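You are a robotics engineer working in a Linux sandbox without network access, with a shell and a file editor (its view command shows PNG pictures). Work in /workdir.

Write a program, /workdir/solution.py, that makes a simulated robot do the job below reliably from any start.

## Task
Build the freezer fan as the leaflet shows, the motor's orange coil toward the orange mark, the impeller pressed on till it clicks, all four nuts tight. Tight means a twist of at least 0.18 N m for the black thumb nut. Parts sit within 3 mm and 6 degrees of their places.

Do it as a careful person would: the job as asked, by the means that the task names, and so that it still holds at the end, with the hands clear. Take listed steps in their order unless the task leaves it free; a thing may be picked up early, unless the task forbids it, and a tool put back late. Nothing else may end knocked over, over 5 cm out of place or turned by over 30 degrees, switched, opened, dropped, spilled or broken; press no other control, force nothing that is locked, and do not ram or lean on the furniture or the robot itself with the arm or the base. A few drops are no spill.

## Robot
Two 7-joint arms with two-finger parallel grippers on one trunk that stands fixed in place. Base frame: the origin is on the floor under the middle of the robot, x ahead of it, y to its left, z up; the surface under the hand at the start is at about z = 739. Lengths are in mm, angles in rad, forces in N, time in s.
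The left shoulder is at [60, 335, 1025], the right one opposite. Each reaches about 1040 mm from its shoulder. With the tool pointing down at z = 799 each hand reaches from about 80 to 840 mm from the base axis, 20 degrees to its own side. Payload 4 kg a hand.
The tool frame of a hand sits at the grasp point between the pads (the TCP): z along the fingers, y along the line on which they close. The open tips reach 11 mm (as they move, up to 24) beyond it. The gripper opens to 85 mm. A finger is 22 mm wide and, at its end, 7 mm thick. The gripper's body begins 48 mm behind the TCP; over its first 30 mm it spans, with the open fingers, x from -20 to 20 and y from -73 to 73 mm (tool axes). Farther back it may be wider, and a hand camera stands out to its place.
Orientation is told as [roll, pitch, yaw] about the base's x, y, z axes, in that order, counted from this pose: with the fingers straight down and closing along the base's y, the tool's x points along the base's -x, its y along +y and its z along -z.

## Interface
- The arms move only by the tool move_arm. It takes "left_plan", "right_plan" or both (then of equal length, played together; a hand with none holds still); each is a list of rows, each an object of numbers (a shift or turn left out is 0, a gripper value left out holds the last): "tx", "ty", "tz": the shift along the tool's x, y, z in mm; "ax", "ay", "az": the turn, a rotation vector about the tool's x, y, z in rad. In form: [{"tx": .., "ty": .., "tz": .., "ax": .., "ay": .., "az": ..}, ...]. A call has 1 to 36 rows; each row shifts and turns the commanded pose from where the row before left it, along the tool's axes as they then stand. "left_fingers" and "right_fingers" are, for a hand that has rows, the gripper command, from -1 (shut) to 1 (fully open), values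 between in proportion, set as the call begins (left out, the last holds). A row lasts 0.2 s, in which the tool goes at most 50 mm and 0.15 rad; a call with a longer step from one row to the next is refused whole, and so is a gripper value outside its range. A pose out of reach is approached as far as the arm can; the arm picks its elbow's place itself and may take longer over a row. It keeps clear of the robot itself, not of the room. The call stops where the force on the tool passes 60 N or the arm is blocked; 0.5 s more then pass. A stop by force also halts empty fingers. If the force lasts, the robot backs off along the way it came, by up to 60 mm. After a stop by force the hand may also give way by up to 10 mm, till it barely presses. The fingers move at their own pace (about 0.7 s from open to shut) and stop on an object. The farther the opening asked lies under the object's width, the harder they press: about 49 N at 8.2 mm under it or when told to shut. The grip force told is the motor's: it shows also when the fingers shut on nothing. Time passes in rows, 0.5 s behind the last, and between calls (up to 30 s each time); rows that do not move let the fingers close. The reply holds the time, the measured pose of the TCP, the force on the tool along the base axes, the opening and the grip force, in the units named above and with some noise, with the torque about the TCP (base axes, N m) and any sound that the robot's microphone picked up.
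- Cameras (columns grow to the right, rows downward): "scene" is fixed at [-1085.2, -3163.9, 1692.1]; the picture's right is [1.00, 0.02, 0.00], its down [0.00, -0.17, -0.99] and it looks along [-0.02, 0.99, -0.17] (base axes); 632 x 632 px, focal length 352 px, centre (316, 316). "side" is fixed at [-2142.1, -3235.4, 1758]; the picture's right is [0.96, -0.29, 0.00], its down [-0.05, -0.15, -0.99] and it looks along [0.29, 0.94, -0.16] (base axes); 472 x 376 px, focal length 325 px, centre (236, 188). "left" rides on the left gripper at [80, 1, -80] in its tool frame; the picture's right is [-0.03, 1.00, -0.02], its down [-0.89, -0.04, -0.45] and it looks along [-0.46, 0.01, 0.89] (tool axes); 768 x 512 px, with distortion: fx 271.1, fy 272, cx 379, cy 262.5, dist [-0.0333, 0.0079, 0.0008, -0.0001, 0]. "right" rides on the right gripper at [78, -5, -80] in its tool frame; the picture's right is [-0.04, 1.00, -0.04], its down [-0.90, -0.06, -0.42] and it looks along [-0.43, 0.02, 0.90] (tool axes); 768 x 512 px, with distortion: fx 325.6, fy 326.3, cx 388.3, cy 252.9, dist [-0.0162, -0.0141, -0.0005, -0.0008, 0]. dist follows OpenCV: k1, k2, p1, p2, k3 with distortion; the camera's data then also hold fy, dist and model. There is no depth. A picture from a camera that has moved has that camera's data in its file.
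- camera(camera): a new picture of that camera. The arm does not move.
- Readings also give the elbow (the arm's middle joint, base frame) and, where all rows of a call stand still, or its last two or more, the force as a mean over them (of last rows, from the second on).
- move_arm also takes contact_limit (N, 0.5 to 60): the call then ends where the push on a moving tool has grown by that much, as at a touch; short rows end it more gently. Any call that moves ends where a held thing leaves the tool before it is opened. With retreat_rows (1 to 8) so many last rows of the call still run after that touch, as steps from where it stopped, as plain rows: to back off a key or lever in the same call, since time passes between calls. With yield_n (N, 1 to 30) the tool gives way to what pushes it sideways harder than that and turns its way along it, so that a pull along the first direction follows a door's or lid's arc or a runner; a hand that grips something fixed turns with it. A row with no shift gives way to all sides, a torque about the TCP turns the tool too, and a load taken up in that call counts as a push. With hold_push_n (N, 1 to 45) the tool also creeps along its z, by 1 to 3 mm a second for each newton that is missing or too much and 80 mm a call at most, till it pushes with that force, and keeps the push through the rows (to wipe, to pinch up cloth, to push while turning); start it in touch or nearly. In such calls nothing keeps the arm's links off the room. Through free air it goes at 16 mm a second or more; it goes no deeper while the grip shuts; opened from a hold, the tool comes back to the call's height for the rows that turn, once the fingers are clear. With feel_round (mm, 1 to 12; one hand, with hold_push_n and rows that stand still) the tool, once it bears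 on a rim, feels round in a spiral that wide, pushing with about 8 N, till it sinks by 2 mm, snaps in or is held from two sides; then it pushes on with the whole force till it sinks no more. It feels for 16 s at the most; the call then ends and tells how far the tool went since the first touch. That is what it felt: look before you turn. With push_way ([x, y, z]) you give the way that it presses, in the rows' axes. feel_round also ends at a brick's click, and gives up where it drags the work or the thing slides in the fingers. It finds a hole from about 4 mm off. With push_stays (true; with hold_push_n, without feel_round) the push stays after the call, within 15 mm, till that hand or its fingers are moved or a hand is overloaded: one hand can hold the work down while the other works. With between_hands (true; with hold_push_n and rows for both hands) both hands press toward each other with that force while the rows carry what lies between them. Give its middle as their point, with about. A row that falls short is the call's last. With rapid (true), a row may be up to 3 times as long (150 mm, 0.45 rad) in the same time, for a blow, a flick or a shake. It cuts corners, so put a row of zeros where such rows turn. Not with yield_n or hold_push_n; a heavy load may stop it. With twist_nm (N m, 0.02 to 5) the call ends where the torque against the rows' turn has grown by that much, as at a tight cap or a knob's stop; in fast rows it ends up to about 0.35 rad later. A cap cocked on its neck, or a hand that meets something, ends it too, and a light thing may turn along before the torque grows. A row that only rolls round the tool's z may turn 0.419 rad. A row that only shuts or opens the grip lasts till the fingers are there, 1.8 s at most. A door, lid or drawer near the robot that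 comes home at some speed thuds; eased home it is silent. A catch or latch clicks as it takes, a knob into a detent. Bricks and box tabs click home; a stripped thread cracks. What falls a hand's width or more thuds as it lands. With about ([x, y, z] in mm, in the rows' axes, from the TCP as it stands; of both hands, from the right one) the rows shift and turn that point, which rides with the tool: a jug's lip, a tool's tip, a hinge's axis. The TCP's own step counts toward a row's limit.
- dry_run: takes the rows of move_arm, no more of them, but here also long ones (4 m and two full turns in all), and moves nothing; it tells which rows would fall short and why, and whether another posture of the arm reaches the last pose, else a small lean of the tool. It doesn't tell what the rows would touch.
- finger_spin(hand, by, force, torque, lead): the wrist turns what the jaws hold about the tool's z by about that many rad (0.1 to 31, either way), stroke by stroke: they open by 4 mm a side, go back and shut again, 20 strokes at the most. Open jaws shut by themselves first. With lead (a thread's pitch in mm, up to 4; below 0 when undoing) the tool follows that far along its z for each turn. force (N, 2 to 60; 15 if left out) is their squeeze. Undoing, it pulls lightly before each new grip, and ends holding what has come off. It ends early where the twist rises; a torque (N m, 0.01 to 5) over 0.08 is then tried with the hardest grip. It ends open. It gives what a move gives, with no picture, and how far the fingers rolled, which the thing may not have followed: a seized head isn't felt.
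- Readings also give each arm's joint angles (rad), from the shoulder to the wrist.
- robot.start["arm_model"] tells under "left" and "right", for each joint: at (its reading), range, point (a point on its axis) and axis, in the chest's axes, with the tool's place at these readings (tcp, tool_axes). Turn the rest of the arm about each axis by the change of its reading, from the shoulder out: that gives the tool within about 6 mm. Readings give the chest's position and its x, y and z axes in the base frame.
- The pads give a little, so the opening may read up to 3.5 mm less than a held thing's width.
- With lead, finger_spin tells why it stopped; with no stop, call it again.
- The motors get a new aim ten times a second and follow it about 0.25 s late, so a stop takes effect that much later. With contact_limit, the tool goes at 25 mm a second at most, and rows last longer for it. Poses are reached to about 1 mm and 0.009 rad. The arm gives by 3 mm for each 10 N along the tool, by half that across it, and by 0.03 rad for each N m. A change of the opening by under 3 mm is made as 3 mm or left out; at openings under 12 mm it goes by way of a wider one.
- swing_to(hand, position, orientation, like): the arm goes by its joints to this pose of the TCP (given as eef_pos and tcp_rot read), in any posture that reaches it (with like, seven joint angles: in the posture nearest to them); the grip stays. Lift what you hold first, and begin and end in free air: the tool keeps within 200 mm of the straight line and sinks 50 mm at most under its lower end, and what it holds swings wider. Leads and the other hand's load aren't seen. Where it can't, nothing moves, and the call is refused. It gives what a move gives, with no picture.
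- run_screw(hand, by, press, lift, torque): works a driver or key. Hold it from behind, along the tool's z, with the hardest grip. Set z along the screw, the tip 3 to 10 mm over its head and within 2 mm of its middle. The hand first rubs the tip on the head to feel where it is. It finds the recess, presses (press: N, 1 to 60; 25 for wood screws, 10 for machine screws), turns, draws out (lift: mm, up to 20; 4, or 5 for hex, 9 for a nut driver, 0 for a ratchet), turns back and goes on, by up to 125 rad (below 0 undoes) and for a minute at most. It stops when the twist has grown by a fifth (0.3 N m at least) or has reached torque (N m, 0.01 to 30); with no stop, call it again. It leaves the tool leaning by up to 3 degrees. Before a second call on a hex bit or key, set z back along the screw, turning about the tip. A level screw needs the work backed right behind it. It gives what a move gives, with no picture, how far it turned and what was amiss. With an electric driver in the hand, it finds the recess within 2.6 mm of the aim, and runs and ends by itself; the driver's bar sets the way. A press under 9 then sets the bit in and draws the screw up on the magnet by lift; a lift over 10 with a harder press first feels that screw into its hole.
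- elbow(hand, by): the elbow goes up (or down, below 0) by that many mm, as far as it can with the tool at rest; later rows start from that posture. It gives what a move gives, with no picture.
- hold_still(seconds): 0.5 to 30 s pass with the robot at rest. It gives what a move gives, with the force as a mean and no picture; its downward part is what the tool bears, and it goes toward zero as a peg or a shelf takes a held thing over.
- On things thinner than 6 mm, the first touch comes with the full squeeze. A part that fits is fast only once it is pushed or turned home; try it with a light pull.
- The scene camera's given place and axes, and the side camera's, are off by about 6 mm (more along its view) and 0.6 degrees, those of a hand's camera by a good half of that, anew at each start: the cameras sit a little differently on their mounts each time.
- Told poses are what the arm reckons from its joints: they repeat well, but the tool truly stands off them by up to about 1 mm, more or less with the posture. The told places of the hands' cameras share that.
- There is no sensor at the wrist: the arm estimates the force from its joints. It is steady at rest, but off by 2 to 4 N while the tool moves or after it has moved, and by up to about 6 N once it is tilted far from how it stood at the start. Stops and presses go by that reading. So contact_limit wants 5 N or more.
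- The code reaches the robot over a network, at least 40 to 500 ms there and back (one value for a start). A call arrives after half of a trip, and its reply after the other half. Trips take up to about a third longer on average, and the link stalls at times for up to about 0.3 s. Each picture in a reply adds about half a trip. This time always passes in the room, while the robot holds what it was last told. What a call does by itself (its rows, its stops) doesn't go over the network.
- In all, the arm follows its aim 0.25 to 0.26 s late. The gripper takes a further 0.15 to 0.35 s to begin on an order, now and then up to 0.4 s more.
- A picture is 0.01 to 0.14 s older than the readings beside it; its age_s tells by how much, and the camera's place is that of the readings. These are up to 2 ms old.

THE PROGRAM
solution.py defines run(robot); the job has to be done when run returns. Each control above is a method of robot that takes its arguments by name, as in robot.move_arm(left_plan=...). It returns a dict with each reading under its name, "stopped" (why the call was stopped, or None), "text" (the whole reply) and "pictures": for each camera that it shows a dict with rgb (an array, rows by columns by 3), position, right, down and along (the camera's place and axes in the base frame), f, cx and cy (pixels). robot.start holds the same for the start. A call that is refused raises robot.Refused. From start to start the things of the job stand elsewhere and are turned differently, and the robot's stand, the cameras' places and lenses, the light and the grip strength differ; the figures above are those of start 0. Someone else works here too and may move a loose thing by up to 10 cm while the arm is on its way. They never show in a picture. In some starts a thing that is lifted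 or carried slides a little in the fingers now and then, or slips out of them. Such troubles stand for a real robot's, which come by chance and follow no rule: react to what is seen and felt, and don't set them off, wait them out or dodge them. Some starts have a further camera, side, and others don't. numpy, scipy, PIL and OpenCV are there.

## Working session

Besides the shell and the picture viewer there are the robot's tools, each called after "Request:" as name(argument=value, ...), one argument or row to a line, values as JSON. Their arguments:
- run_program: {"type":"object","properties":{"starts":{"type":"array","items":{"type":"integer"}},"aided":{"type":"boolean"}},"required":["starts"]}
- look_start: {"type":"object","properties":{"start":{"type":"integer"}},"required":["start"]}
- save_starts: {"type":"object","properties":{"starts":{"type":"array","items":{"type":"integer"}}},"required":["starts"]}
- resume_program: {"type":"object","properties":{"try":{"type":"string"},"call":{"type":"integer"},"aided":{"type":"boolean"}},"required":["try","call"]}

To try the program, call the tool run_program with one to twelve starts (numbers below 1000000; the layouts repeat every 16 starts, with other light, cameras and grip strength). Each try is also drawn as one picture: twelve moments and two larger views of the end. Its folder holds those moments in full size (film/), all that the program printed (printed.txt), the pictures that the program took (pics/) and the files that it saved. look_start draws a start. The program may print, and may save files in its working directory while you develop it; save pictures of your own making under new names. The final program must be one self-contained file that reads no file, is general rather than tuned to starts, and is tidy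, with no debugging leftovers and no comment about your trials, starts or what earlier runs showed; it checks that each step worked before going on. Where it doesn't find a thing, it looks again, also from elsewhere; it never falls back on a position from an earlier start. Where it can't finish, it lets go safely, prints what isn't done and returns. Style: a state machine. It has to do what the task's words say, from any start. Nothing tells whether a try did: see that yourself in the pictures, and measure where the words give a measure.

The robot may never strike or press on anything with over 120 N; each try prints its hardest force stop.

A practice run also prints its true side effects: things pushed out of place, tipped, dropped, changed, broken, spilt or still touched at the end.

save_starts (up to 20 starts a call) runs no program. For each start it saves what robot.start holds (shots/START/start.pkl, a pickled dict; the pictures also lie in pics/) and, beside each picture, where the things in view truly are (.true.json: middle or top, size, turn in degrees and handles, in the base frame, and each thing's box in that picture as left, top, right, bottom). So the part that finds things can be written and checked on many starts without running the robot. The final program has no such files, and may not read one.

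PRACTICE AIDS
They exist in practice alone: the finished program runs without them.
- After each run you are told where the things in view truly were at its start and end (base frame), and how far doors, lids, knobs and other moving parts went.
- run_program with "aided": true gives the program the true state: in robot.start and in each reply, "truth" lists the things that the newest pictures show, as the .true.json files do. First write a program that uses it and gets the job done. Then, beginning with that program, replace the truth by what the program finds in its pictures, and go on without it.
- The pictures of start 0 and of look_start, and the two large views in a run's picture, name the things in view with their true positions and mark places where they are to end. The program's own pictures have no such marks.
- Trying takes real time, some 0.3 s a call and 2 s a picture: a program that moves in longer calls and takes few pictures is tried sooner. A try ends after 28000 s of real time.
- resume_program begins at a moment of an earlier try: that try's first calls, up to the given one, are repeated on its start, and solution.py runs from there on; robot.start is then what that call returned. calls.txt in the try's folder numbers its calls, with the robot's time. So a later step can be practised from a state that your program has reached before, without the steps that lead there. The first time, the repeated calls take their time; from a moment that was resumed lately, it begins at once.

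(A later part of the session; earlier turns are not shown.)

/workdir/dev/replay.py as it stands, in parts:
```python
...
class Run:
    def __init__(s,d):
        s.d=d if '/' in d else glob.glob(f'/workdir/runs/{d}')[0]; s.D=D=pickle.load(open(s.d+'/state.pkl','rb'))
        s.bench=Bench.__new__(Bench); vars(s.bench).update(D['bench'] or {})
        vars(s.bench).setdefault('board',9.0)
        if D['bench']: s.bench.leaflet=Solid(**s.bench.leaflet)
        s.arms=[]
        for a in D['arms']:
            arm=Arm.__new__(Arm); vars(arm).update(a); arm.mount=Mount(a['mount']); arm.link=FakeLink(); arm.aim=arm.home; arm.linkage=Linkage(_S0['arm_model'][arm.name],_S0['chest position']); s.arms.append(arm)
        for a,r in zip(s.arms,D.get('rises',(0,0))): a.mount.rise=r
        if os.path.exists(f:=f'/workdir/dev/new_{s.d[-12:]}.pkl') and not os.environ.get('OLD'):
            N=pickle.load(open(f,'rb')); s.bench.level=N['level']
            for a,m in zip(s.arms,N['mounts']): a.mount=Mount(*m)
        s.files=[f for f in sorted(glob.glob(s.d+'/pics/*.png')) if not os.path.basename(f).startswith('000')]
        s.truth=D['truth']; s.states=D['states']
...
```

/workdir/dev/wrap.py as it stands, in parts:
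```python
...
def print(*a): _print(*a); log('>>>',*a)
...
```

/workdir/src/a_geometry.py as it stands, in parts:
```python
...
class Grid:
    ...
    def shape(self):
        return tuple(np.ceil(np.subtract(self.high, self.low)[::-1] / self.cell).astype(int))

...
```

Request:
run_program(
  starts=[403,406,407,409,412,413,400,404,410,414],
  aided=false,
)

```text
start 403: the program ran to its end; ended at 2410 s after 849 calls; force stops 0; side effects: none; picture: runs/026_start403/film.png
truly, at the start (base frame, mm): fan base plate middle [655.0, -25.0, 785.0], turned -172.0 degrees; motor cushion middle [468.0, 156.0, 747.0], turned -90.0 degrees; fan motor middle [439.0, 248.0, 772.0], turned -92.0 degrees; drip ring middle [401.0, -397.0, 745.0], turned 46.0 degrees; fan shroud middle [727.0, 295.0, 758.0], turned 117.0 degrees; fan guard middle [623.0, -285.0, 748.0], turned 148.0 degrees; fan spacer middle [523.0, 184.0, 764.0], turned 78.0 degrees; fan spacer middle [437.0, 354.0, 764.0], turned 82.0 degrees; fan spacer middle [517.0, 310.0, 764.0], turned 32.0 degrees; fan spacer middle [699.0, 385.0, 764.0], turned -82.0 degrees; fan impeller middle [502.0, -213.0, 754.0], turned 150.0 degrees; black thumb nut middle [490.0, -288.0, 748.0], turned 20.0 degrees; black thumb nut middle [508.0, 256.0, 748.0], turned -1.0 degrees; black thumb nut middle [483.0, -407.0, 748.0], turned 70.0 degrees; black thumb nut middle [597.0, -447.0, 748.0], turned -54.0 degrees; fan guard board middle [570.0, -301.0, 736.0], turned -101.0 degrees
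truly, at the end (base frame, mm): fan base plate middle [611.0, -22.0, 785.0], turned 173.0 degrees; motor cushion middle [612.0, -22.0, 745.0], turned -7.0 degrees; fan motor middle [614.0, -14.0, 774.0], turned 173.0 degrees; drip ring middle [613.0, -21.0, 783.0], turned 71.0 degrees; fan shroud middle [612.0, -22.0, 803.0], turned 83.0 degrees; fan guard middle [612.0, -22.0, 828.0], turned 173.0 degrees; fan spacer middle [676.0, 29.0, 762.0], turned 11.0 degrees; fan spacer middle [546.0, -73.0, 762.0], turned 11.0 degrees; fan spacer middle [560.0, 44.0, 762.0], turned -141.0 degrees; fan impeller middle [612.0, -21.0, 802.0], turned 144.0 degrees; black thumb nut middle [676.0, 29.0, 830.0], turned 112.0 degrees; black thumb nut middle [546.0, -73.0, 830.0], turned -145.0 degrees; black thumb nut middle [561.0, 43.0, 830.0], turned 104.0 degrees; cleaning cupboard first door middle [176.0, 588.0, 946.0], turned to 0.0 degrees (shut 0.0, open 95.0); fan guard board middle [570.0, -301.0, 736.0], turned -101.0 degrees; fan motor board middle [570.0, 247.0, 736.0], turned -90.0 degrees
truly, parts that move: cleaning cupboard first door turns from 0 (shut) to 95 (open) degrees: 0 at the start, 0 to 0 on the way, 0 at the end
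base plate and 14 parts found
fan pulled within reach
cushion fitted
motor fitted
drip ring fitted
impeller fitted
impeller clicked
spacer fitted
bring: the left arm stopped on its way: stopped in row 16 (left hand): the held thing left the tool; the commanded pose is now the measured one
spacer fitted
spacer fitted
spacer fitted
shroud fitted
guard fitted
nut fitted
nut fitted
nut fitted
nut fitted
nut run down
nut run down
nut run down
nut run down
nut tightened with about 0.57 N m
nut tightened with about 0.57 N m
nut tightened with about 0.55 N m
nut tightened with about 0.47 N m
nut tightened with about 0.65 N m
nut tightened with about 0.84 N m
nut tightened with about 0.65 N m
nut tightened with about 0.84 N m
The fan is built.

start 406: the program ran to its end; ended at 2882 s after 975 calls; force stops 0; side effects: none; picture: runs/026_start406/film.png
truly, at the start (base frame, mm): fan base plate middle [736.0, 11.0, 799.0], turned 61.0 degrees; motor cushion middle [501.0, 204.0, 762.0], turned -84.0 degrees; fan motor middle [503.0, 279.0, 787.0], turned 63.0 degrees; drip ring middle [551.0, 362.0, 760.0], turned 25.0 degrees; fan shroud middle [635.0, 265.0, 773.0], turned 165.0 degrees; fan guard middle [710.0, -200.0, 763.0], turned 9.0 degrees; fan spacer middle [689.0, 453.0, 770.0], turned -147.0 degrees; fan spacer middle [605.0, 382.0, 779.0], turned -145.0 degrees; fan spacer middle [734.0, 432.0, 779.0], turned 167.0 degrees; fan spacer middle [739.0, 341.0, 779.0], turned 164.0 degrees; fan impeller middle [560.0, -207.0, 769.0], turned 100.0 degrees; black thumb nut middle [612.0, -291.0, 763.0], turned 60.0 degrees; black thumb nut middle [563.0, -319.0, 763.0], turned -173.0 degrees; black thumb nut middle [672.0, -355.0,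 763.0], turned 70.0 degrees; black thumb nut middle [718.0, -320.0, 763.0], turned 75.0 degrees; fan motor board middle [603.0, 296.0, 751.0], turned -84.0 degrees
truly, at the end (base frame, mm): fan base plate middle [619.0, 48.0, 799.0], turned 41.0 degrees; fan motor middle [624.0, 42.0, 788.0], turned 41.0 degrees; drip ring middle [619.0, 48.0, 797.0], turned -26.0 degrees; fan shroud middle [619.0, 49.0, 816.0], turned 131.0 degrees; fan guard middle [620.0, 49.0, 841.0], turned 41.0 degrees; fan spacer middle [700.0, 42.0, 776.0], turned -133.0 degrees; fan spacer middle [613.0, -32.0, 776.0], turned 156.0 degrees; fan spacer middle [625.0, 129.0, 776.0], turned 103.0 degrees; fan spacer middle [538.0, 54.0, 776.0], turned 120.0 degrees; fan impeller middle [619.0, 49.0, 816.0], turned 96.0 degrees; black thumb nut middle [700.0, 43.0, 843.0], turned 123.0 degrees; black thumb nut middle [613.0, -32.0, 843.0], turned -163.0 degrees; black thumb nut middle [625.0, 129.0, 843.0], turned 93.0 degrees; cleaning cupboard first door middle [171.0, 552.0, 961.0], turned to 0.0 degrees (shut 0.0, open 95.0); fan motor board middle [603.0, 296.0, 751.0], turned -84.0 degrees
truly, parts that move: cleaning cupboard first door turns from 0 (shut) to 95 (open) degrees: 0 at the start, 0 to 0 on the way, 0 at the end
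base plate and 14 parts found
fan pulled within reach
bring: the left arm stopped on its way: stopped in row 4 (left hand): the held thing left the tool; the commanded pose is now the measured one
cushion fitted
motor fitted
drip ring fitted
impeller fitted
impeller clicked
spacer fitted
spacer fitted
spacer fitted
spacer fitted
shroud fitted
guard fitted
nut fitted
nut fitted
nut fitted
bring: the nut is not seen between the pads
bring: the nut is not seen between the pads
nut fitted
nut run down
nut run down
nut run down
nut run down
nut tightened with about 0.35 N m
nut tightened with about 0.34 N m
nut tightened with about 0.42 N m
nut tightened with about 0.41 N m
nut tightened with about 0.35 N m
nut tightened with about 0.28 N m
nut tightened with about 0.41 N m
nut tightened with about 0.40 N m
The fan is built.

start 407: the program ran to its end; ended at 2473 s after 828 calls; force stops 0; side effects: none; picture: runs/026_start407/film.png
truly, at the start (base frame, mm): fan base plate middle [620.0, 31.0, 796.0], turned -92.0 degrees; motor cushion middle [455.0, 237.0, 755.0], turned -95.0 degrees; fan motor middle [620.0, 435.0, 781.0], turned 97.0 degrees; drip ring middle [568.0, 400.0, 753.0], turned 76.0 degrees; fan shroud middle [677.0, 285.0, 766.0], turned 75.0 degrees; fan guard middle [573.0, -185.0, 756.0], turned -90.0 degrees; fan spacer middle [426.0, 402.0, 773.0], turned -107.0 degrees; fan spacer middle [437.0, 439.0, 773.0], turned -75.0 degrees; fan spacer middle [688.0, 417.0, 773.0], turned -6.0 degrees; fan spacer middle [525.0, 341.0, 773.0], turned 130.0 degrees; fan impeller middle [424.0, -192.0, 762.0], turned 20.0 degrees; black thumb nut middle [488.0, -319.0, 755.0], turned 55.0 degrees; black thumb nut middle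 [403.0, -396.0, 755.0], turned -99.0 degrees; black thumb nut middle [414.0, -315.0, 755.0], turned 3.0 degrees; black thumb nut middle [635.0, -307.0, 755.0], turned -78.0 degrees; fan guard board middle [514.0, -250.0, 744.0], turned -79.0 degrees
truly, at the end (base frame, mm): fan base plate middle [618.0, 33.0, 796.0], turned -97.0 degrees; motor cushion middle [619.0, 33.0, 753.0], turned 83.0 degrees; fan motor middle [611.0, 34.0, 784.0], turned -97.0 degrees; drip ring middle [619.0, 33.0, 793.0], turned 37.0 degrees; fan shroud middle [619.0, 33.0, 814.0], turned 83.0 degrees; fan guard middle [618.0, 34.0, 841.0], turned -97.0 degrees; fan spacer middle [672.0, -35.0, 771.0], turned 106.0 degrees; fan spacer middle [687.0, 87.0, 771.0], turned -134.0 degrees; fan spacer middle [550.0, -20.0, 771.0], turned -38.0 degrees; fan impeller middle [619.0, 34.0, 814.0], turned 51.0 degrees; black thumb nut middle [550.0, -21.0, 843.0], turned 118.0 degrees; black thumb nut middle [564.0, 102.0, 843.0], turned -37.0 degrees; black thumb nut middle [672.0, -35.0, 843.0], turned 46.0 degrees; black thumb nut middle [687.0, 87.0, 843.0], turned 27.0 degrees; cleaning cupboard first door middle [176.0, 661.0, 953.0], turned to 0.0 degrees (shut 0.0, open 95.0); fan guard board middle [514.0, -250.0, 744.0], turned -79.0 degrees
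truly, parts that move: cleaning cupboard first door turns from 0 (shut) to 95 (open) degrees: 0 at the start, 0 to 0 on the way, 0 at the end
base plate and 14 parts found
check: the cushion does not sit in its place
cushion fitted
motor fitted
drip ring fitted
impeller fitted
impeller clicked
spacer fitted
spacer fitted
spacer fitted
spacer fitted
shroud fitted
guard fitted
nut fitted
nut fitted
nut fitted
nut fitted
nut run down
nut run down
nut run down
nut run down
nut tightened with about 0.55 N m
nut tightened with about 0.47 N m
nut tightened with about 0.53 N m
nut tightened with about 0.46 N m
nut tightened with about 0.65 N m
nut tightened with about 0.48 N m
nut tightened with about 0.82 N m
nut tightened with about 0.72 N m
The fan is built.

start 409: the program ran to its end; ended at 2534 s after 831 calls; force stops 0; side effects: none; picture: runs/026_start409/film.png
truly, at the start (base frame, mm): fan base plate middle [689.0, -88.0, 785.0], turned 86.0 degrees; motor cushion middle [489.0, 163.0, 747.0], turned -95.0 degrees; fan motor middle [552.0, 278.0, 772.0], turned 131.0 degrees; drip ring middle [546.0, 363.0, 745.0], turned -122.0 degrees; fan shroud middle [676.0, 177.0, 758.0], turned 97.0 degrees; fan guard middle [670.0, -330.0, 748.0], turned 131.0 degrees; fan spacer middle [666.0, 306.0, 764.0], turned 4.0 degrees; fan spacer middle [465.0, 316.0, 764.0], turned -14.0 degrees; fan spacer middle [685.0, 342.0, 764.0], turned 146.0 degrees; fan spacer middle [774.0, 338.0, 764.0], turned 49.0 degrees; fan impeller middle [508.0, -274.0, 754.0], turned -146.0 degrees; black thumb nut middle [580.0, -388.0, 748.0], turned 37.0 degrees; black thumb nut middle [454.0, -399.0, 748.0], turned -170.0 degrees; black thumb nut middle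 [528.0, -450.0, 748.0], turned -117.0 degrees; black thumb nut middle [610.0, -474.0, 748.0], turned -50.0 degrees; fan motor board middle [614.0, 232.0, 736.0], turned -95.0 degrees
truly, at the end (base frame, mm): fan base plate middle [589.0, -42.0, 785.0], turned 72.0 degrees; fan motor middle [598.0, -44.0, 773.0], turned 72.0 degrees; drip ring middle [591.0, -41.0, 782.0], turned 179.0 degrees; fan shroud middle [590.0, -42.0, 802.0], turned 72.0 degrees; fan guard middle [590.0, -41.0, 827.0], turned 162.0 degrees; fan spacer middle [515.0, -80.0, 761.0], turned -84.0 degrees; fan spacer middle [663.0, -5.0, 761.0], turned -22.0 degrees; fan spacer middle [627.0, -115.0, 761.0], turned 54.0 degrees; fan spacer middle [552.0, 32.0, 761.0], turned 53.0 degrees; fan impeller middle [590.0, -42.0, 801.0], turned -156.0 degrees; black thumb nut middle [663.0, -4.0, 830.0], turned 41.0 degrees; black thumb nut middle [552.0, 32.0, 830.0], turned -153.0 degrees; black thumb nut middle [627.0, -115.0, 830.0], turned -126.0 degrees; black thumb nut middle [515.0, -79.0, 830.0], turned -50.0 degrees; cleaning cupboard first door middle [206.0, 556.0, 945.0], turned to 0.0 degrees (shut 0.0, open 95.0); fan guard board middle [582.0, -353.0, 736.0], turned -102.0 degrees
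truly, parts that move: cleaning cupboard first door turns from 0 (shut) to 95 (open) degrees: 0 at the start, 0 to 0 on the way, 0 at the end
base plate and 14 parts found
fan pulled within reach
cushion fitted
motor fitted
drip ring fitted
impeller fitted
impeller clicked
spacer fitted
spacer fitted
spacer fitted
spacer fitted
shroud fitted
guard fitted
nut fitted
nut fitted
nut fitted
nut fitted
nut run down
nut run down
nut run down
nut run down
nut tightened with about 0.58 N m
nut tightened with about 0.44 N m
nut tightened with about 0.56 N m
nut tightened with about 0.44 N m
nut tightened with about 0.64 N m
nut tightened with about 0.59 N m
nut tightened with about 0.72 N m
nut tightened with about 0.60 N m
The fan is built.

start 412: the program ran to its end; ended at 2963 s after 988 calls; force stops 0; side effects: none; picture: runs/026_start412/film.png
truly, at the start (base frame, mm): fan base plate middle [564.0, -30.0, 787.0], turned -107.0 degrees; motor cushion middle [457.0, 209.0, 746.0], turned -91.0 degrees; fan motor middle [462.0, 288.0, 772.0], turned 146.0 degrees; drip ring middle [575.0, 423.0, 744.0], turned 15.0 degrees; fan shroud middle [603.0, 234.0, 757.0], turned 158.0 degrees; fan guard middle [585.0, -237.0, 747.0], turned 54.0 degrees; fan spacer middle [614.0, 429.0, 764.0], turned -43.0 degrees; fan spacer middle [424.0, 335.0, 764.0], turned -102.0 degrees; fan spacer middle [694.0, 389.0, 764.0], turned -89.0 degrees; fan spacer middle [465.0, 386.0, 764.0], turned 51.0 degrees; fan impeller middle [439.0, -199.0, 754.0], turned -161.0 degrees; black thumb nut middle [415.0, -332.0, 747.0], turned -49.0 degrees; black thumb nut middle [513.0, -405.0, 747.0], turned 164.0 degrees; black thumb nut middle [375.0, -280.0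, 747.0], turned -137.0 degrees; black thumb nut middle [353.0, -346.0, 747.0], turned 67.0 degrees; fan motor board middle [562.0, 297.0, 735.0], turned -91.0 degrees
truly, at the end (base frame, mm): fan base plate middle [559.0, -24.0, 787.0], turned -123.0 degrees; motor cushion middle [559.0, -24.0, 745.0], turned -123.0 degrees; fan motor middle [553.0, -19.0, 775.0], turned -123.0 degrees; drip ring middle [560.0, -24.0, 784.0], turned -45.0 degrees; fan shroud middle [559.0, -24.0, 805.0], turned 57.0 degrees; fan guard middle [559.0, -23.0, 831.0], turned 57.0 degrees; fan spacer middle [475.0, -42.0, 762.0], turned -98.0 degrees; fan spacer middle [577.0, -108.0, 762.0], turned 103.0 degrees; fan spacer middle [540.0, 60.0, 762.0], turned -141.0 degrees; fan impeller middle [560.0, -24.0, 804.0], turned -155.0 degrees; black thumb nut middle [577.0, -108.0, 833.0], turned -166.0 degrees; black thumb nut middle [540.0, 60.0, 833.0], turned 75.0 degrees; black thumb nut middle [643.0, -6.0, 833.0], turned -147.0 degrees; black thumb nut middle [475.0, -42.0, 833.0], turned -135.0 degrees; cleaning cupboard first door middle [144.0, 624.0, 945.0], turned to 0.0 degrees (shut 0.0, open 95.0); fan guard board middle [516.0, -280.0, 735.0], turned -105.0 degrees
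truly, parts that move: cleaning cupboard first door turns from 0 (shut) to 95 (open) degrees: 0 at the start, 0 to 0 on the way, 0 at the end
base plate and 14 parts found
cushion fitted
motor fitted
drip ring fitted
pick: the impeller is not under the hand
inspect: the impeller is not where it was seen
impeller fitted
impeller clicked
spacer fitted
spacer fitted
spacer fitted
spacer fitted
shroud fitted
bring: the right arm stopped on its way: stopped in row 5 (right hand): the held thing left the tool; the commanded pose is now the measured one
guard fitted
nut fitted
nut fitted
nut fitted
nut fitted
nut run down
nut run down
nut run down
nut run down
nut tightened with about 0.31 N m
nut tightened with about 0.30 N m
nut tightened with about 0.34 N m
nut tightened with about 0.40 N m
nut tightened with about 0.44 N m
nut tightened with about 0.29 N m
nut tightened with about 0.30 N m
nut tightened with about 0.39 N m
The fan is built.

start 413: the program ran to its end; ended at 2784 s after 909 calls; force stops 0; side effects: none; picture: runs/026_start413/film.png
truly, at the start (base frame, mm): fan base plate middle [528.0, 39.0, 800.0], turned 0.0 degrees; motor cushion middle [347.0, 336.0, 759.0], turned -4.0 degrees; fan motor middle [420.0, 332.0, 785.0], turned -89.0 degrees; drip ring middle [590.0, -301.0, 757.0], turned -157.0 degrees; fan shroud middle [594.0, 340.0, 771.0], turned -118.0 degrees; fan guard middle [574.0, -162.0, 760.0], turned -14.0 degrees; fan spacer middle [460.0, 286.0, 777.0], turned 63.0 degrees; fan spacer middle [379.0, 451.0, 777.0], turned 18.0 degrees; fan spacer middle [430.0, 381.0, 777.0], turned -153.0 degrees; fan spacer middle [621.0, 222.0, 777.0], turned 10.0 degrees; fan impeller middle [404.0, -176.0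, 767.0], turned -136.0 degrees; black thumb nut middle [489.0, -268.0, 760.0], turned -144.0 degrees; black thumb nut middle [540.0, -315.0, 760.0], turned -160.0 degrees; black thumb nut middle [637.0, 446.0, 760.0], turned -110.0 degrees; black thumb nut middle [467.0, -358.0, 760.0], turned -19.0 degrees; fan motor board middle [489.0, 336.0, 748.0], turned -91.0 degrees
truly, at the end (base frame, mm): fan base plate middle [528.0, 39.0, 800.0], turned -1.0 degrees; motor cushion middle [528.0, 39.0, 757.0], turned -1.0 degrees; fan motor middle [528.0, 31.0, 788.0], turned -2.0 degrees; fan shroud middle [528.0, 38.0, 819.0], turned 179.0 degrees; fan guard middle [528.0, 39.0, 845.0], turned -1.0 degrees; fan spacer middle [591.0, 99.0, 775.0], turned -31.0 degrees; fan spacer middle [588.0, -25.0, 775.0], turned 151.0 degrees; fan spacer middle [465.0, -22.0, 775.0], turned -21.0 degrees; fan impeller middle [528.0, 39.0, 818.0], turned -138.0 degrees; black thumb nut middle [468.0, 102.0, 847.0], turned -19.0 degrees; black thumb nut middle [588.0, -25.0, 847.0], turned -45.0 degrees; black thumb nut middle [591.0, 99.0, 847.0], turned -32.0 degrees; black thumb nut middle [464.0, -22.0, 847.0], turned 111.0 degrees; fan motor board middle [489.0, 336.0, 748.0], turned -91.0 degrees; fan guard board middle [502.0, -224.0, 748.0], turned -85.0 degrees; cleaning cupboard first door middle [58.0, 612.0, 957.0], turned to 0.0 degrees (shut 0.0, open 95.0)
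truly, parts that move: cleaning cupboard first door turns from 0 (shut) to 95 (open) degrees: 0 at the start, 0 to 0 on the way, 0 at the end
base plate and 14 parts found
cushion fitted
motor fitted
drip ring fitted
impeller fitted
impeller clicked
spacer fitted
spacer fitted
spacer fitted
spacer fitted
shroud fitted
guard fitted
nut fitted
nut fitted
nut fitted
nut fitted
nut run down
nut run down
nut run down
nut run down
nut tightened with about 0.27 N m
nut tightened with about 0.27 N m
nut tightened with about 0.27 N m
nut tightened with about 0.30 N m
nut tightened with about 0.27 N m
nut tightened with about 0.27 N m
nut tightened with about 0.27 N m
nut tightened with about 0.27 N m
The fan is built.

start 400: the program ran to its end; ended at 2274 s after 813 calls; force stops 0; side effects: none; picture: runs/026_start400/film.png
truly, at the start (base frame, mm): fan base plate middle [625.0, -153.0, 795.0], turned -139.0 degrees; motor cushion middle [501.0, 60.0, 755.0], turned -100.0 degrees; fan motor middle [501.0, 153.0, 780.0], turned -67.0 degrees; drip ring middle [690.0, -402.0, 753.0], turned 125.0 degrees; fan shroud middle [701.0, 56.0, 766.0], turned -176.0 degrees; fan guard middle [676.0, -545.0, 756.0], turned -169.0 degrees; fan spacer middle [564.0, 235.0, 772.0], turned -42.0 degrees; fan spacer middle [580.0, 131.0, 772.0], turned -92.0 degrees; fan spacer middle [746.0, 209.0, 772.0], turned 178.0 degrees; fan spacer middle [581.0, 163.0, 772.0], turned 97.0 degrees; fan impeller middle [495.0, -359.0, 762.0], turned -63.0 degrees; black thumb nut middle [485.0, -444.0, 755.0], turned -25.0 degrees; black thumb nut middle [502.0, 250.0, 755.0], turned -61.0 degrees; black thumb nut middle [652.0, -361.0, 755.0], turned 131.0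 degrees; black thumb nut middle [366.0, -476.0, 755.0], turned -97.0 degrees; fan motor board middle [627.0, 121.0, 744.0], turned -100.0 degrees
truly, at the end (base frame, mm): fan base plate middle [612.0, -149.0, 795.0], turned -150.0 degrees; motor cushion middle [612.0, -148.0, 753.0], turned -150.0 degrees; fan motor middle [609.0, -142.0, 782.0], turned -150.0 degrees; drip ring middle [614.0, -149.0, 792.0], turned 152.0 degrees; fan shroud middle [612.0, -149.0, 812.0], turned 120.0 degrees; fan guard middle [612.0, -149.0, 838.0], turned -150.0 degrees; fan spacer middle [695.0, -170.0, 770.0], turned -96.0 degrees; fan spacer middle [530.0, -127.0, 770.0], turned 128.0 degrees; fan spacer middle [591.0, -231.0, 770.0], turned 97.0 degrees; fan impeller middle [614.0, -149.0, 812.0], turned -59.0 degrees; black thumb nut middle [591.0, -231.0, 840.0], turned -104.0 degrees; black thumb nut middle [634.0, -67.0, 840.0], turned -177.0 degrees; black thumb nut middle [695.0, -170.0, 840.0], turned 53.0 degrees; black thumb nut middle [530.0, -127.0, 840.0], turned -157.0 degrees; cleaning cupboard first door middle [205.0, 477.0, 953.0], turned to 0.0 degrees (shut 0.0, open 95.0); fan guard board middle [550.0, -444.0, 744.0], turned -115.0 degrees
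truly, parts that move: cleaning cupboard first door turns from 0 (shut) to 95 (open) degrees: 0 at the start, 0 to 0 on the way, 0 at the end
base plate and 14 parts found
fan pulled within reach
cushion fitted
motor fitted
drip ring fitted
impeller fitted
impeller clicked
spacer fitted
spacer fitted
spacer fitted
spacer fitted
shroud fitted
guard fitted
nut fitted
nut fitted
nut fitted
nut fitted
nut run down
nut run down
nut run down
nut run down
nut tightened with about 0.44 N m
nut tightened with about 0.54 N m
nut tightened with about 0.47 N m
nut tightened with about 0.55 N m
nut tightened with about 0.58 N m
nut tightened with about 0.61 N m
nut tightened with about 0.67 N m
nut tightened with about 0.65 N m
The fan is built.

start 404: the program ran to its end; ended at 2787 s after 1033 calls; force stops 0; side effects: none; picture: runs/026_start404/film.png
truly, at the start (base frame, mm): fan base plate middle [676.0, -96.0, 802.0], turned -100.0 degrees; motor cushion middle [542.0, 124.0, 764.0], turned -91.0 degrees; fan motor middle [579.0, 229.0, 789.0], turned 22.0 degrees; drip ring middle [579.0, 338.0, 762.0], turned 63.0 degrees; fan shroud middle [687.0, 119.0, 775.0], turned -68.0 degrees; fan guard middle [727.0, -280.0, 765.0], turned -116.0 degrees; fan spacer middle [503.0, 264.0, 781.0], turned -14.0 degrees; fan spacer middle [778.0, 254.0, 781.0], turned 122.0 degrees; fan spacer middle [831.0, 127.0, 757.0], turned 80.0 degrees; fan spacer middle [681.0, 271.0, 781.0], turned 129.0 degrees; fan impeller middle [552.0, -289.0, 771.0], turned 58.0 degrees; black thumb nut middle [548.0, -368.0, 764.0], turned -109.0 degrees; black thumb nut middle [509.0, -397.0, 764.0], turned -176.0 degrees; black thumb nut middle [649.0, -437.0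, 764.0], turned -78.0 degrees; black thumb nut middle [752.0, -464.0, 764.0], turned 91.0 degrees; cleaning cupboard first door middle [223.0, 509.0, 962.0], turned to 0.0 degrees (shut 0.0, open 95.0)
truly, at the end (base frame, mm): fan base plate middle [578.0, -50.0, 802.0], turned -101.0 degrees; motor cushion middle [578.0, -50.0, 762.0], turned 79.0 degrees; fan motor middle [570.0, -49.0, 790.0], turned -101.0 degrees; fan shroud middle [578.0, -50.0, 819.0], turned -101.0 degrees; fan guard middle [577.0, -50.0, 844.0], turned -101.0 degrees; fan spacer middle [623.0, -119.0, 778.0], turned 134.0 degrees; fan spacer middle [510.0, -96.0, 778.0], turned 71.0 degrees; fan spacer middle [532.0, 17.0, 778.0], turned 97.0 degrees; fan spacer middle [646.0, -4.0, 778.0], turned 140.0 degrees; fan impeller middle [578.0, -50.0, 818.0], turned 67.0 degrees; black thumb nut middle [624.0, -118.0, 846.0], turned -58.0 degrees; black thumb nut middle [646.0, -4.0, 846.0], turned -107.0 degrees; black thumb nut middle [510.0, -96.0, 846.0], turned -20.0 degrees; black thumb nut middle [532.0, 18.0, 846.0], turned 163.0 degrees; cleaning cupboard first door middle [223.0, 509.0, 962.0], turned to 0.0 degrees (shut 0.0, open 95.0)
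truly, parts that move: cleaning cupboard first door turns from 0 (shut) to 95 (open) degrees: 0 at the start, 0 to 0 on the way, 0 at the end
base plate and 14 parts found
fan pulled within reach
cushion fitted
motor fitted
drip ring fitted
impeller fitted
impeller clicked
spacer fitted
spacer fitted
spacer fitted
bring: the left arm stopped on its way: stopped in row 14 (left hand): the held thing left the tool; the commanded pose is now the measured one
spacer fitted
shroud fitted
guard fitted
nut fitted
nut fitted
nut fitted
bring: the right arm stopped on its way: stopped in row 15 (right hand): the held thing left the tool; the commanded pose is now the measured one
nut fitted
nut run down
nut run down
nut run down
nut run down
nut tightened with about 0.28 N m
nut tightened with about 0.40 N m
nut tightened with about 0.28 N m
nut tightened with about 0.29 N m
nut tightened with about 0.29 N m
nut tightened with about 0.28 N m
nut tightened with about 0.27 N m
nut tightened with about 0.36 N m
The fan is built.

start 410: the program ran to its end; ended at 2579 s after 857 calls; force stops 0; side effects: none; picture: runs/026_start410/film.png
truly, at the start (base frame, mm): fan base plate middle [685.0, 70.0, 788.0], turned -164.0 degrees; motor cushion middle [495.0, 248.0, 750.0], turned -94.0 degrees; fan motor middle [564.0, 353.0, 775.0], turned -99.0 degrees; drip ring middle [714.0, 369.0, 748.0], turned 97.0 degrees; fan shroud middle [731.0, 273.0, 761.0], turned 180.0 degrees; fan guard middle [688.0, -222.0, 751.0], turned -88.0 degrees; fan spacer middle [672.0, 377.0, 767.0], turned -83.0 degrees; fan spacer middle [538.0, 287.0, 767.0], turned 152.0 degrees; fan spacer middle [476.0, 435.0, 767.0], turned -72.0 degrees; fan spacer middle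 [669.0, 420.0, 767.0], turned 41.0 degrees; fan impeller middle [547.0, -163.0, 757.0], turned 67.0 degrees; black thumb nut middle [609.0, -325.0, 751.0], turned -50.0 degrees; black thumb nut middle [516.0, -339.0, 751.0], turned 178.0 degrees; black thumb nut middle [592.0, -361.0, 751.0], turned 73.0 degrees; black thumb nut middle [702.0, -348.0, 751.0], turned 30.0 degrees; fan motor board middle [607.0, 320.0, 740.0], turned -94.0 degrees
truly, at the end (base frame, mm): fan base plate middle [584.0, 34.0, 788.0], turned 174.0 degrees; fan motor middle [585.0, 42.0, 777.0], turned 174.0 degrees; fan shroud middle [585.0, 34.0, 805.0], turned 174.0 degrees; fan guard middle [585.0, 34.0, 830.0], turned -96.0 degrees; fan spacer middle [522.0, -17.0, 765.0], turned 147.0 degrees; fan spacer middle [533.0, 97.0, 765.0], turned -61.0 degrees; fan impeller middle [585.0, 34.0, 804.0], turned 58.0 degrees; black thumb nut middle [521.0, -17.0, 832.0], turned -62.0 degrees; black thumb nut middle [647.0, 85.0, 832.0], turned -25.0 degrees; black thumb nut middle [636.0, -29.0, 832.0], turned 158.0 degrees; black thumb nut middle [533.0, 97.0, 832.0], turned 109.0 degrees; cleaning cupboard first door middle [190.0, 640.0, 949.0], turned to 0.0 degrees (shut 0.0, open 95.0)
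truly, parts that move: cleaning cupboard first door turns from 0 (shut) to 95 (open) degrees: 0 at the start, 0 to 0 on the way, 0 at the end
base plate and 14 parts found
fan pulled within reach
cushion fitted
motor fitted
drip ring fitted
impeller fitted
impeller clicked
spacer fitted
spacer fitted
spacer fitted
spacer fitted
shroud fitted
guard fitted
nut fitted
nut fitted
nut fitted
pick: the nut is not under the hand
inspect: the nut is not where it was seen
nut fitted
nut run down
nut run down
nut run down
nut run down
nut tightened with about 0.54 N m
nut tightened with about 0.53 N m
nut tightened with about 0.55 N m
nut tightened with about 0.59 N m
nut tightened with about 0.69 N m
nut tightened with about 0.52 N m
nut tightened with about 0.63 N m
nut tightened with about 0.76 N m
The fan is built.

start 414: the program ran to its end; ended at 2419 s after 856 calls; force stops 0; side effects: none; picture: runs/026_start414/film.png
truly, at the start (base frame, mm): fan base plate middle [707.0, -83.0, 795.0], turned -130.0 degrees; motor cushion middle [504.0, 144.0, 755.0], turned -93.0 degrees; fan motor middle [485.0, 219.0, 780.0], turned -7.0 degrees; drip ring middle [669.0, 274.0, 753.0], turned -44.0 degrees; fan shroud middle [713.0, 114.0, 766.0], turned 159.0 degrees; fan guard middle [611.0, -331.0, 756.0], turned 164.0 degrees; fan spacer middle [559.0, 259.0, 772.0], turned 139.0 degrees; fan spacer middle [596.0, 203.0, 772.0], turned 31.0 degrees; fan spacer middle [573.0, 342.0, 772.0], turned -37.0 degrees; fan spacer middle [742.0, 257.0, 772.0], turned 157.0 degrees; fan impeller middle [482.0, -244.0, 762.0], turned 10.0 degrees; black thumb nut middle [500.0, -334.0, 755.0], turned 42.0 degrees; black thumb nut middle [437.0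, -321.0, 755.0], turned 99.0 degrees; black thumb nut middle [527.0, -433.0, 755.0], turned 43.0 degrees; black thumb nut middle [591.0, -482.0, 755.0], turned 123.0 degrees; fan motor board middle [611.0, 222.0, 744.0], turned -93.0 degrees
truly, at the end (base frame, mm): fan base plate middle [593.0, -84.0, 795.0], turned -146.0 degrees; motor cushion middle [593.0, -84.0, 753.0], turned 35.0 degrees; fan motor middle [589.0, -77.0, 783.0], turned -145.0 degrees; drip ring middle [594.0, -84.0, 792.0], turned -77.0 degrees; fan shroud middle [593.0, -84.0, 813.0], turned -146.0 degrees; fan guard middle [593.0, -84.0, 839.0], turned -145.0 degrees; fan spacer middle [677.0, -99.0, 770.0], turned 4.0 degrees; fan spacer middle [509.0, -68.0, 770.0], turned -11.0 degrees; fan spacer middle [577.0, -167.0, 770.0], turned 162.0 degrees; fan impeller middle [594.0, -84.0, 812.0], turned 17.0 degrees; black thumb nut middle [508.0, -68.0, 841.0], turned -60.0 degrees; black thumb nut middle [577.0, -168.0, 841.0], turned -35.0 degrees; black thumb nut middle [677.0, -99.0, 841.0], turned -59.0 degrees; black thumb nut middle [608.0, 1.0, 841.0], turned 36.0 degrees; cleaning cupboard first door middle [193.0, 534.0, 953.0], turned to 0.0 degrees (shut 0.0, open 95.0); fan guard board middle [562.0, -343.0, 744.0], turned -102.0 degrees
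truly, parts that move: cleaning cupboard first door turns from 0 (shut) to 95 (open) degrees: 0 at the start, 0 to 0 on the way, 0 at the end
base plate and 14 parts found
fan pulled within reach
cushion fitted
motor fitted
drip ring fitted
impeller fitted
impeller clicked
spacer fitted
spacer fitted
spacer fitted
spacer fitted
bring: the left arm stopped on its way: stopped in row 6 (left hand): the held thing left the tool; the commanded pose is now the measured one
shroud fitted
guard fitted
nut fitted
nut fitted
nut fitted
nut fitted
nut run down
nut run down
nut run down
nut run down
nut tightened with about 0.52 N m
nut tightened with about 0.50 N m
nut tightened with about 0.59 N m
nut tightened with about 0.53 N m
nut tightened with about 0.60 N m
nut tightened with about 0.77 N m
nut tightened with about 0.70 N m
nut tightened with about 0.69 N m
The fan is built.
```

```bash
cd /workdir && cmp solution.py runs/026_start403/solution.py && cat src/*.py | cmp - solution.py && echo same; ls runs/026_start403; for s in 403 406 413; do ls runs/026_start$s/pics | grep png | tail -4; done; tail -12 runs/026_start413/calls.txt | cut -c1-300; grep -c "leant" runs/026_*/calls.txt
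```

```text
same
calls.txt
film
film.png
pics
printed.txt
solution.py
887_right.png
892_left.png
910_right.png
912_right.png
960_left.png
994_right.png
996_right.png
998_right.png
931_left.png
936_right.png
973_left.png
975_left.png
898 2747.4 s move_arm
899 2749.2 s move_arm
900 2761.3 s finger_spin
901 2763.2 s move_arm
902 2765.1 s move_arm
903 2769.6 s move_arm
904 2770.7 s move_arm
905 2773.8 s move_arm
906 2774.0 s camera
907 2779.2 s move_arm
908 2779.4 s camera
909 2784.0 s move_arm
runs/026_start400/calls.txt:0
runs/026_start403/calls.txt:0
runs/026_start404/calls.txt:0
runs/026_start406/calls.txt:0
runs/026_start407/calls.txt:0
runs/026_start409/calls.txt:0
runs/026_start410/calls.txt:0
runs/026_start412/calls.txt:0
runs/026_start413/calls.txt:0
runs/026_start414/calls.txt:0
```

```bash
cd /workdir && grep -n "finger_spin" runs/026_start413/calls.txt | cut -c1-260 | tail -30; cat dev/wrap.py | head -120
```

```text
465:465 1136.5 s finger_spin
466:466 1196.1 s finger_spin
467:467 1255.1 s finger_spin
468:468 1293.5 s finger_spin
487:487 1388.3 s finger_spin
488:488 1448.2 s finger_spin
489:489 1507.5 s finger_spin
490:490 1545.3 s finger_spin
510:510 1637.3 s finger_spin
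511:511 1697.0 s finger_spin
512:512 1756.3 s finger_spin
513:513 1794.8 s finger_spin
532:532 1890.5 s finger_spin
533:533 1949.8 s finger_spin
534:534 2009.1 s finger_spin
535:535 2046.9 s finger_spin
581:581 2135.0 s finger_spin
626:626 2225.6 s finger_spin
673:673 2313.7 s finger_spin
762:762 2482.9 s finger_spin
807:807 2574.4 s finger_spin
854:854 2664.7 s finger_spin
900:900 2761.3 s finger_spin


# ---- development wrapper
import time as _t, pickle as _pk, traceback as _tb, resource as _rs, sys as _sys
np.set_printoptions(precision=2,suppress=True,linewidth=220)
_LOG=open('log.txt','w'); _T0=_t.time(); _print=print
class _D: n=0; pics=0; truth={}; views=[]; job=None; last=[]
def log(*a): _print(f'[{_D.n} p{_D.pics}]',*a,file=_LOG,flush=True)
def print(*a): _print(*a); log('>>>',*a)
def _ps(p): return f'{p[:3,3].round(1)} y{np.degrees(yaw_of(p)):.1f} t{np.degrees(tilt_of(p)):.1f}'
def _tr(part):
    ts=[t for t in _D.last if t['name'].endswith(part.model.name.replace('fan','plate')) and 'centre' in t]
    if not ts: return ''
    c=apply(part.pose,(part.model.cloud.min(0)+part.model.cloud.max(0))/2); t=min(ts,key=lambda t:norm(t['centre']-c))
    return f"TRUTH d={(c-t['centre']).round(1)} y{t.get('yaw')} t{t.get('tilt')}"
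_call=Link.call
def _logged(self,control,**a):
    t=_t.time(); _D.n+=1; r=_call(self,control,**a)
    if control=='camera':
        _D.pics+=1; _D.last=r.get('truth',[])
        for x in _D.last:
            if 'centre' in x: _D.truth[(x['name'],tuple(np.round(np.array(x['centre'])/3)))]=x
    else:
        h=a.get('hand') or ('left' if 'left_plan' in a else 'right')
        ex=[l for l in r['text'].split('\n') if not l.startswith(('time_s','left_','right_','chest')) and 'allow a turn' not in l]
        log(f"   {r['time_s']} {h[0]} {control[:6]}",{k.replace(h+'_',''):(len(v) if k.endswith('plan') else np.round(v,2).tolist()) for k,v in a.items() if k!='hand'},r[h+'_eef_pos'],r[h+'_tcp_rot'],'F',r[h+'_ft_force'],'Mz',r[h+'_moment'][2],'w',r[h+'_width'],r[h+'_grasp_force'],' | '.join(ex).replace("the force on the tool changed by as much as was asked; the commanded pose now lies on the row's line, as far along as the tool got",'TOUCH'),f'({_t.time()-t:.1f}s)')
    return r
Link.call=_logged
def _after(owner,name,fn):
    f=getattr(owner,name) if owner else globals()[name]
    def g(*a,**k):
        t=_t.process_time(); r=f(*a,**k)
        try: m=fn(r,*a,**k)
        except Exception: m=_tb.format_exc()
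        if m: log(f' {name}:',m,f'({_t.process_time()-t:.1f}s)')
        return r
    g.__name__=name
    if owner: setattr(owner,name,g)
    else: globals()[name]=g
def _looked(v,arm):
    v.n=_D.pics; _D.views.append(dict(n=_D.pics,call=_D.n,hand=arm.name,told=v.told,tool=v.tool,opening=v.opening,error=arm.mount.error,truth=_D.last,elbow=arm.read('elbow'),q=arm.read('joint angles'),scene=_brief(_D.job)))
def _brief(j):
    S=j.scene; c=j.carry
    return S and dict(plate=S.plate.pose,scale=S.plate.model.scale,fitted={STEPS.index(k):v.pose for k,v in S.fitted.items()},loose=[(p.model.name,p.pose) for p in S.loose],load=c and (c.load.model.name,c.load.pose),clicked=j.clicked,slides=j.slides,rounds=list(j.rounds.values()))
_after(Arm,'look',_looked)
_after(Scene,'track',lambda r,S,v,h=():f'{r} {_ps(S.plate.pose)} s={support(Part(S.fan,S.plate.pose),v,[*S.loose,*h]):.2f} {_tr(S.plate)}')
_after(Scene,'identify',lambda r,S,p,v:f'{p.model.name} '+(f'{_ps(r.pose)} moved {norm(r.middle-p.middle):.1f} s={support(r,v,S.others(p)):.2f} {_tr(r)}' if r else f'NONE {_ps(p.pose)} {_tr(p)}'))
def _seated(r,S,st,v):
    p=r or refit(S.seat(st),v,S.others(st),RESTING)[0]
    return f'{st.kind} {bool(r)} off {_ps(inverse(S.seat(st).pose)@p.pose)} s={support(p,v,S.others(st)):.2f} {_tr(p)}'
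_after(Scene,'seated',_seated)
def _stock(r,S,v,reg):
    _D.last=list(_D.truth.values())
    return ''.join(f'\n      {p.model.name} {_ps(p.pose)} {_tr(p)}' for p in S.loose) or 'none'
_after(Scene,'take_stock',_stock)
_after(None,'in_hand',lambda r,l,v,o:f'shift {r.middle-l.middle} turn {np.degrees(rotvec_of(r.pose@inverse(l.pose)))} s={support(r.moved(v.tool),[v],o):.2f} {_tr(r.moved(v.tool))}')
def _carry(c,*a): return c and f'{c.arm.name} cost {c.cost:.2f} seat {c.to_seat} w{c.width:.1f} load {c.load.middle} lean {np.degrees([lean_of(c.tool_at(c.origin)),lean_of(c.tool_at(c.target))])} to {_ps(c.target)}' or 'NONE'
_after(None,'plan_carry',_carry); _after(None,'plan_slide',_carry)
_after(None,'plan_tightening',lambda r,*a:'NONE' if not r else f'spinner {r[0].name} hold {r[2][:3,3]} lean {np.degrees(lean_of(r[2])):.0f}')
_after(Worker,'map_bench',lambda b,j,v:f'level {b.level:.1f} front {b.front} boards {b.boards.sum()*9} leaflet {b.leaflet.pose[:3,3]} {b.leaflet.half} room {j.arms[0].room}')
_after(Scene,'measure_nut',lambda r,S,st,v:f'gap {r:.2f} s={support(S.placed(st),v,S.others(st)):.2f} {_tr(S.placed(st))}')
_after(Worker,'line_up',lambda r,j:f'off {j.carry.held.middle-Part(j.carry.load.model,j.carry.target).middle}')
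_STATES=[]
_after(Worker,'measure_plate',lambda r,j,*_:f'{_ps(r.pose)} scale {r.model.scale:.4f} '+' '.join(f'{a.name} {a.mount.error[:3,3]} {a.mount.rise:.2f}' for a in j.arms)+_tr(r))
_after(None,'pad_sights',lambda r,v:'NO PADS' if not len(r[0]) else '')
_after(None,'caught',lambda r,p,v,o,l:r and f'{_ps(r.pose)} s={support(r,v,o):.2f} {_tr(r)}' or 'NONE')
def _dump(j):
    b=j.scene and {k:(vars(v) if k=='leaflet' else v) for k,v in vars(j.scene.bench).items() if k!='leaflet_cloud'}
    _pk.dump(dict(bench=b,views=_D.views,truth=list(_D.truth.values()),states=_STATES,rises=[a.mount.rise for a in j.arms],arms=[{k:(v.error if k=='mount' else v) for k,v in vars(a).items() if k not in('link','linkage')} for a in j.arms]),open('state.pkl','wb'))
def _state(name):
    f=getattr(Job,name)
    def g(j):
        _D.job=j; log(f'== {name}  sim {j.link.readings.get("time_s")} real {_t.time()-_T0:.0f} cpu {_t.process_time():.0f} mem {_rs.getrusage(0).ru_maxrss//1000}')
        if name=='choose': _STATES.append((_D.n,_brief(j)))
        if name in('choose','report','recover'): _dump(j)
        if name=='choose' and STOP(j) or _t.time()-_T0>LIMIT and name in('choose','recover') and not getattr(j,'quit',0): j.quit=1; return j.retire if j.scene else None
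        try: return f(j)
        except Exception as e:
            if not isinstance(e,Setback): print(_tb.format_exc()); _dump(j); return None
            raise
    g.__name__=name; setattr(Job,name,g)
for _n in [n for n,f in vars(Job).items() if callable(f) and n not in('__init__','run','done','failed','next_nut')]: _state(_n)
```

```bash
cd /workdir && cat > /tmp/mont.py <<'E'
import glob,cv2,numpy as np
runs=sorted(glob.glob('runs/026_*'))
for k in range(0,10,5):
    rows=[]
    for r in runs[k:k+5]:
        ps=sorted(glob.glob(r+'/pics/*.png'),key=lambda p:int(p.split('/')[-1].split('_')[0]))
        print(r,len(ps),[p.split('/')[-1] for p in ps[-6:]])
        ims=[]
        for p in (ps[-1],ps[-2],ps[-5]):
            im=cv2.imread(p); h,w=im.shape[:2]
            im=cv2.resize(im[h//2-170:h//2+170,w//2-240:w//2+240],None,fx=1.1,fy=1.1)
            cv2.putText(im,r[-3:]+' '+p.split('/')[-1],(5,20),0,0.6,(0,0,255),2); ims.append(im)
        rows.append(np.hstack(ims))
    cv2.imwrite(f'/tmp/end_{k}.png',np.vstack(rows))
E
python /tmp/mont.py
```

```text
runs/026_start400 215 ['845_right.png', '847_right.png', '849_right.png', '855_left.png', '874_right.png', '876_right.png']
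runs/026_start403 232 ['880_left.png', '882_left.png', '887_right.png', '892_left.png', '910_right.png', '912_right.png']
runs/026_start404 246 ['1050_right.png', '1052_right.png', '1056_left.png', '1061_right.png', '1095_right.png', '1097_right.png']
runs/026_start406 246 ['994_right.png', '996_right.png', '998_right.png', '1003_left.png', '1038_right.png', '1040_right.png']
runs/026_start407 219 ['861_right.png', '863_right.png', '866_left.png', '871_right.png', '889_left.png', '891_left.png']
runs/026_start409 217 ['861_left.png', '863_left.png', '867_right.png', '872_left.png', '891_right.png', '893_right.png']
runs/026_start410 240 ['891_left.png', '894_left.png', '897_right.png', '902_left.png', '920_left.png', '922_left.png']
runs/026_start412 256 ['1010_right.png', '1012_right.png', '1015_left.png', '1020_right.png', '1055_left.png', '1057_left.png']
runs/026_start413 212 ['927_left.png', '929_left.png', '931_left.png', '936_right.png', '973_left.png', '975_left.png']
runs/026_start414 230 ['885_left.png', '887_left.png', '894_right.png', '899_left.png', '917_right.png', '919_right.png']
```

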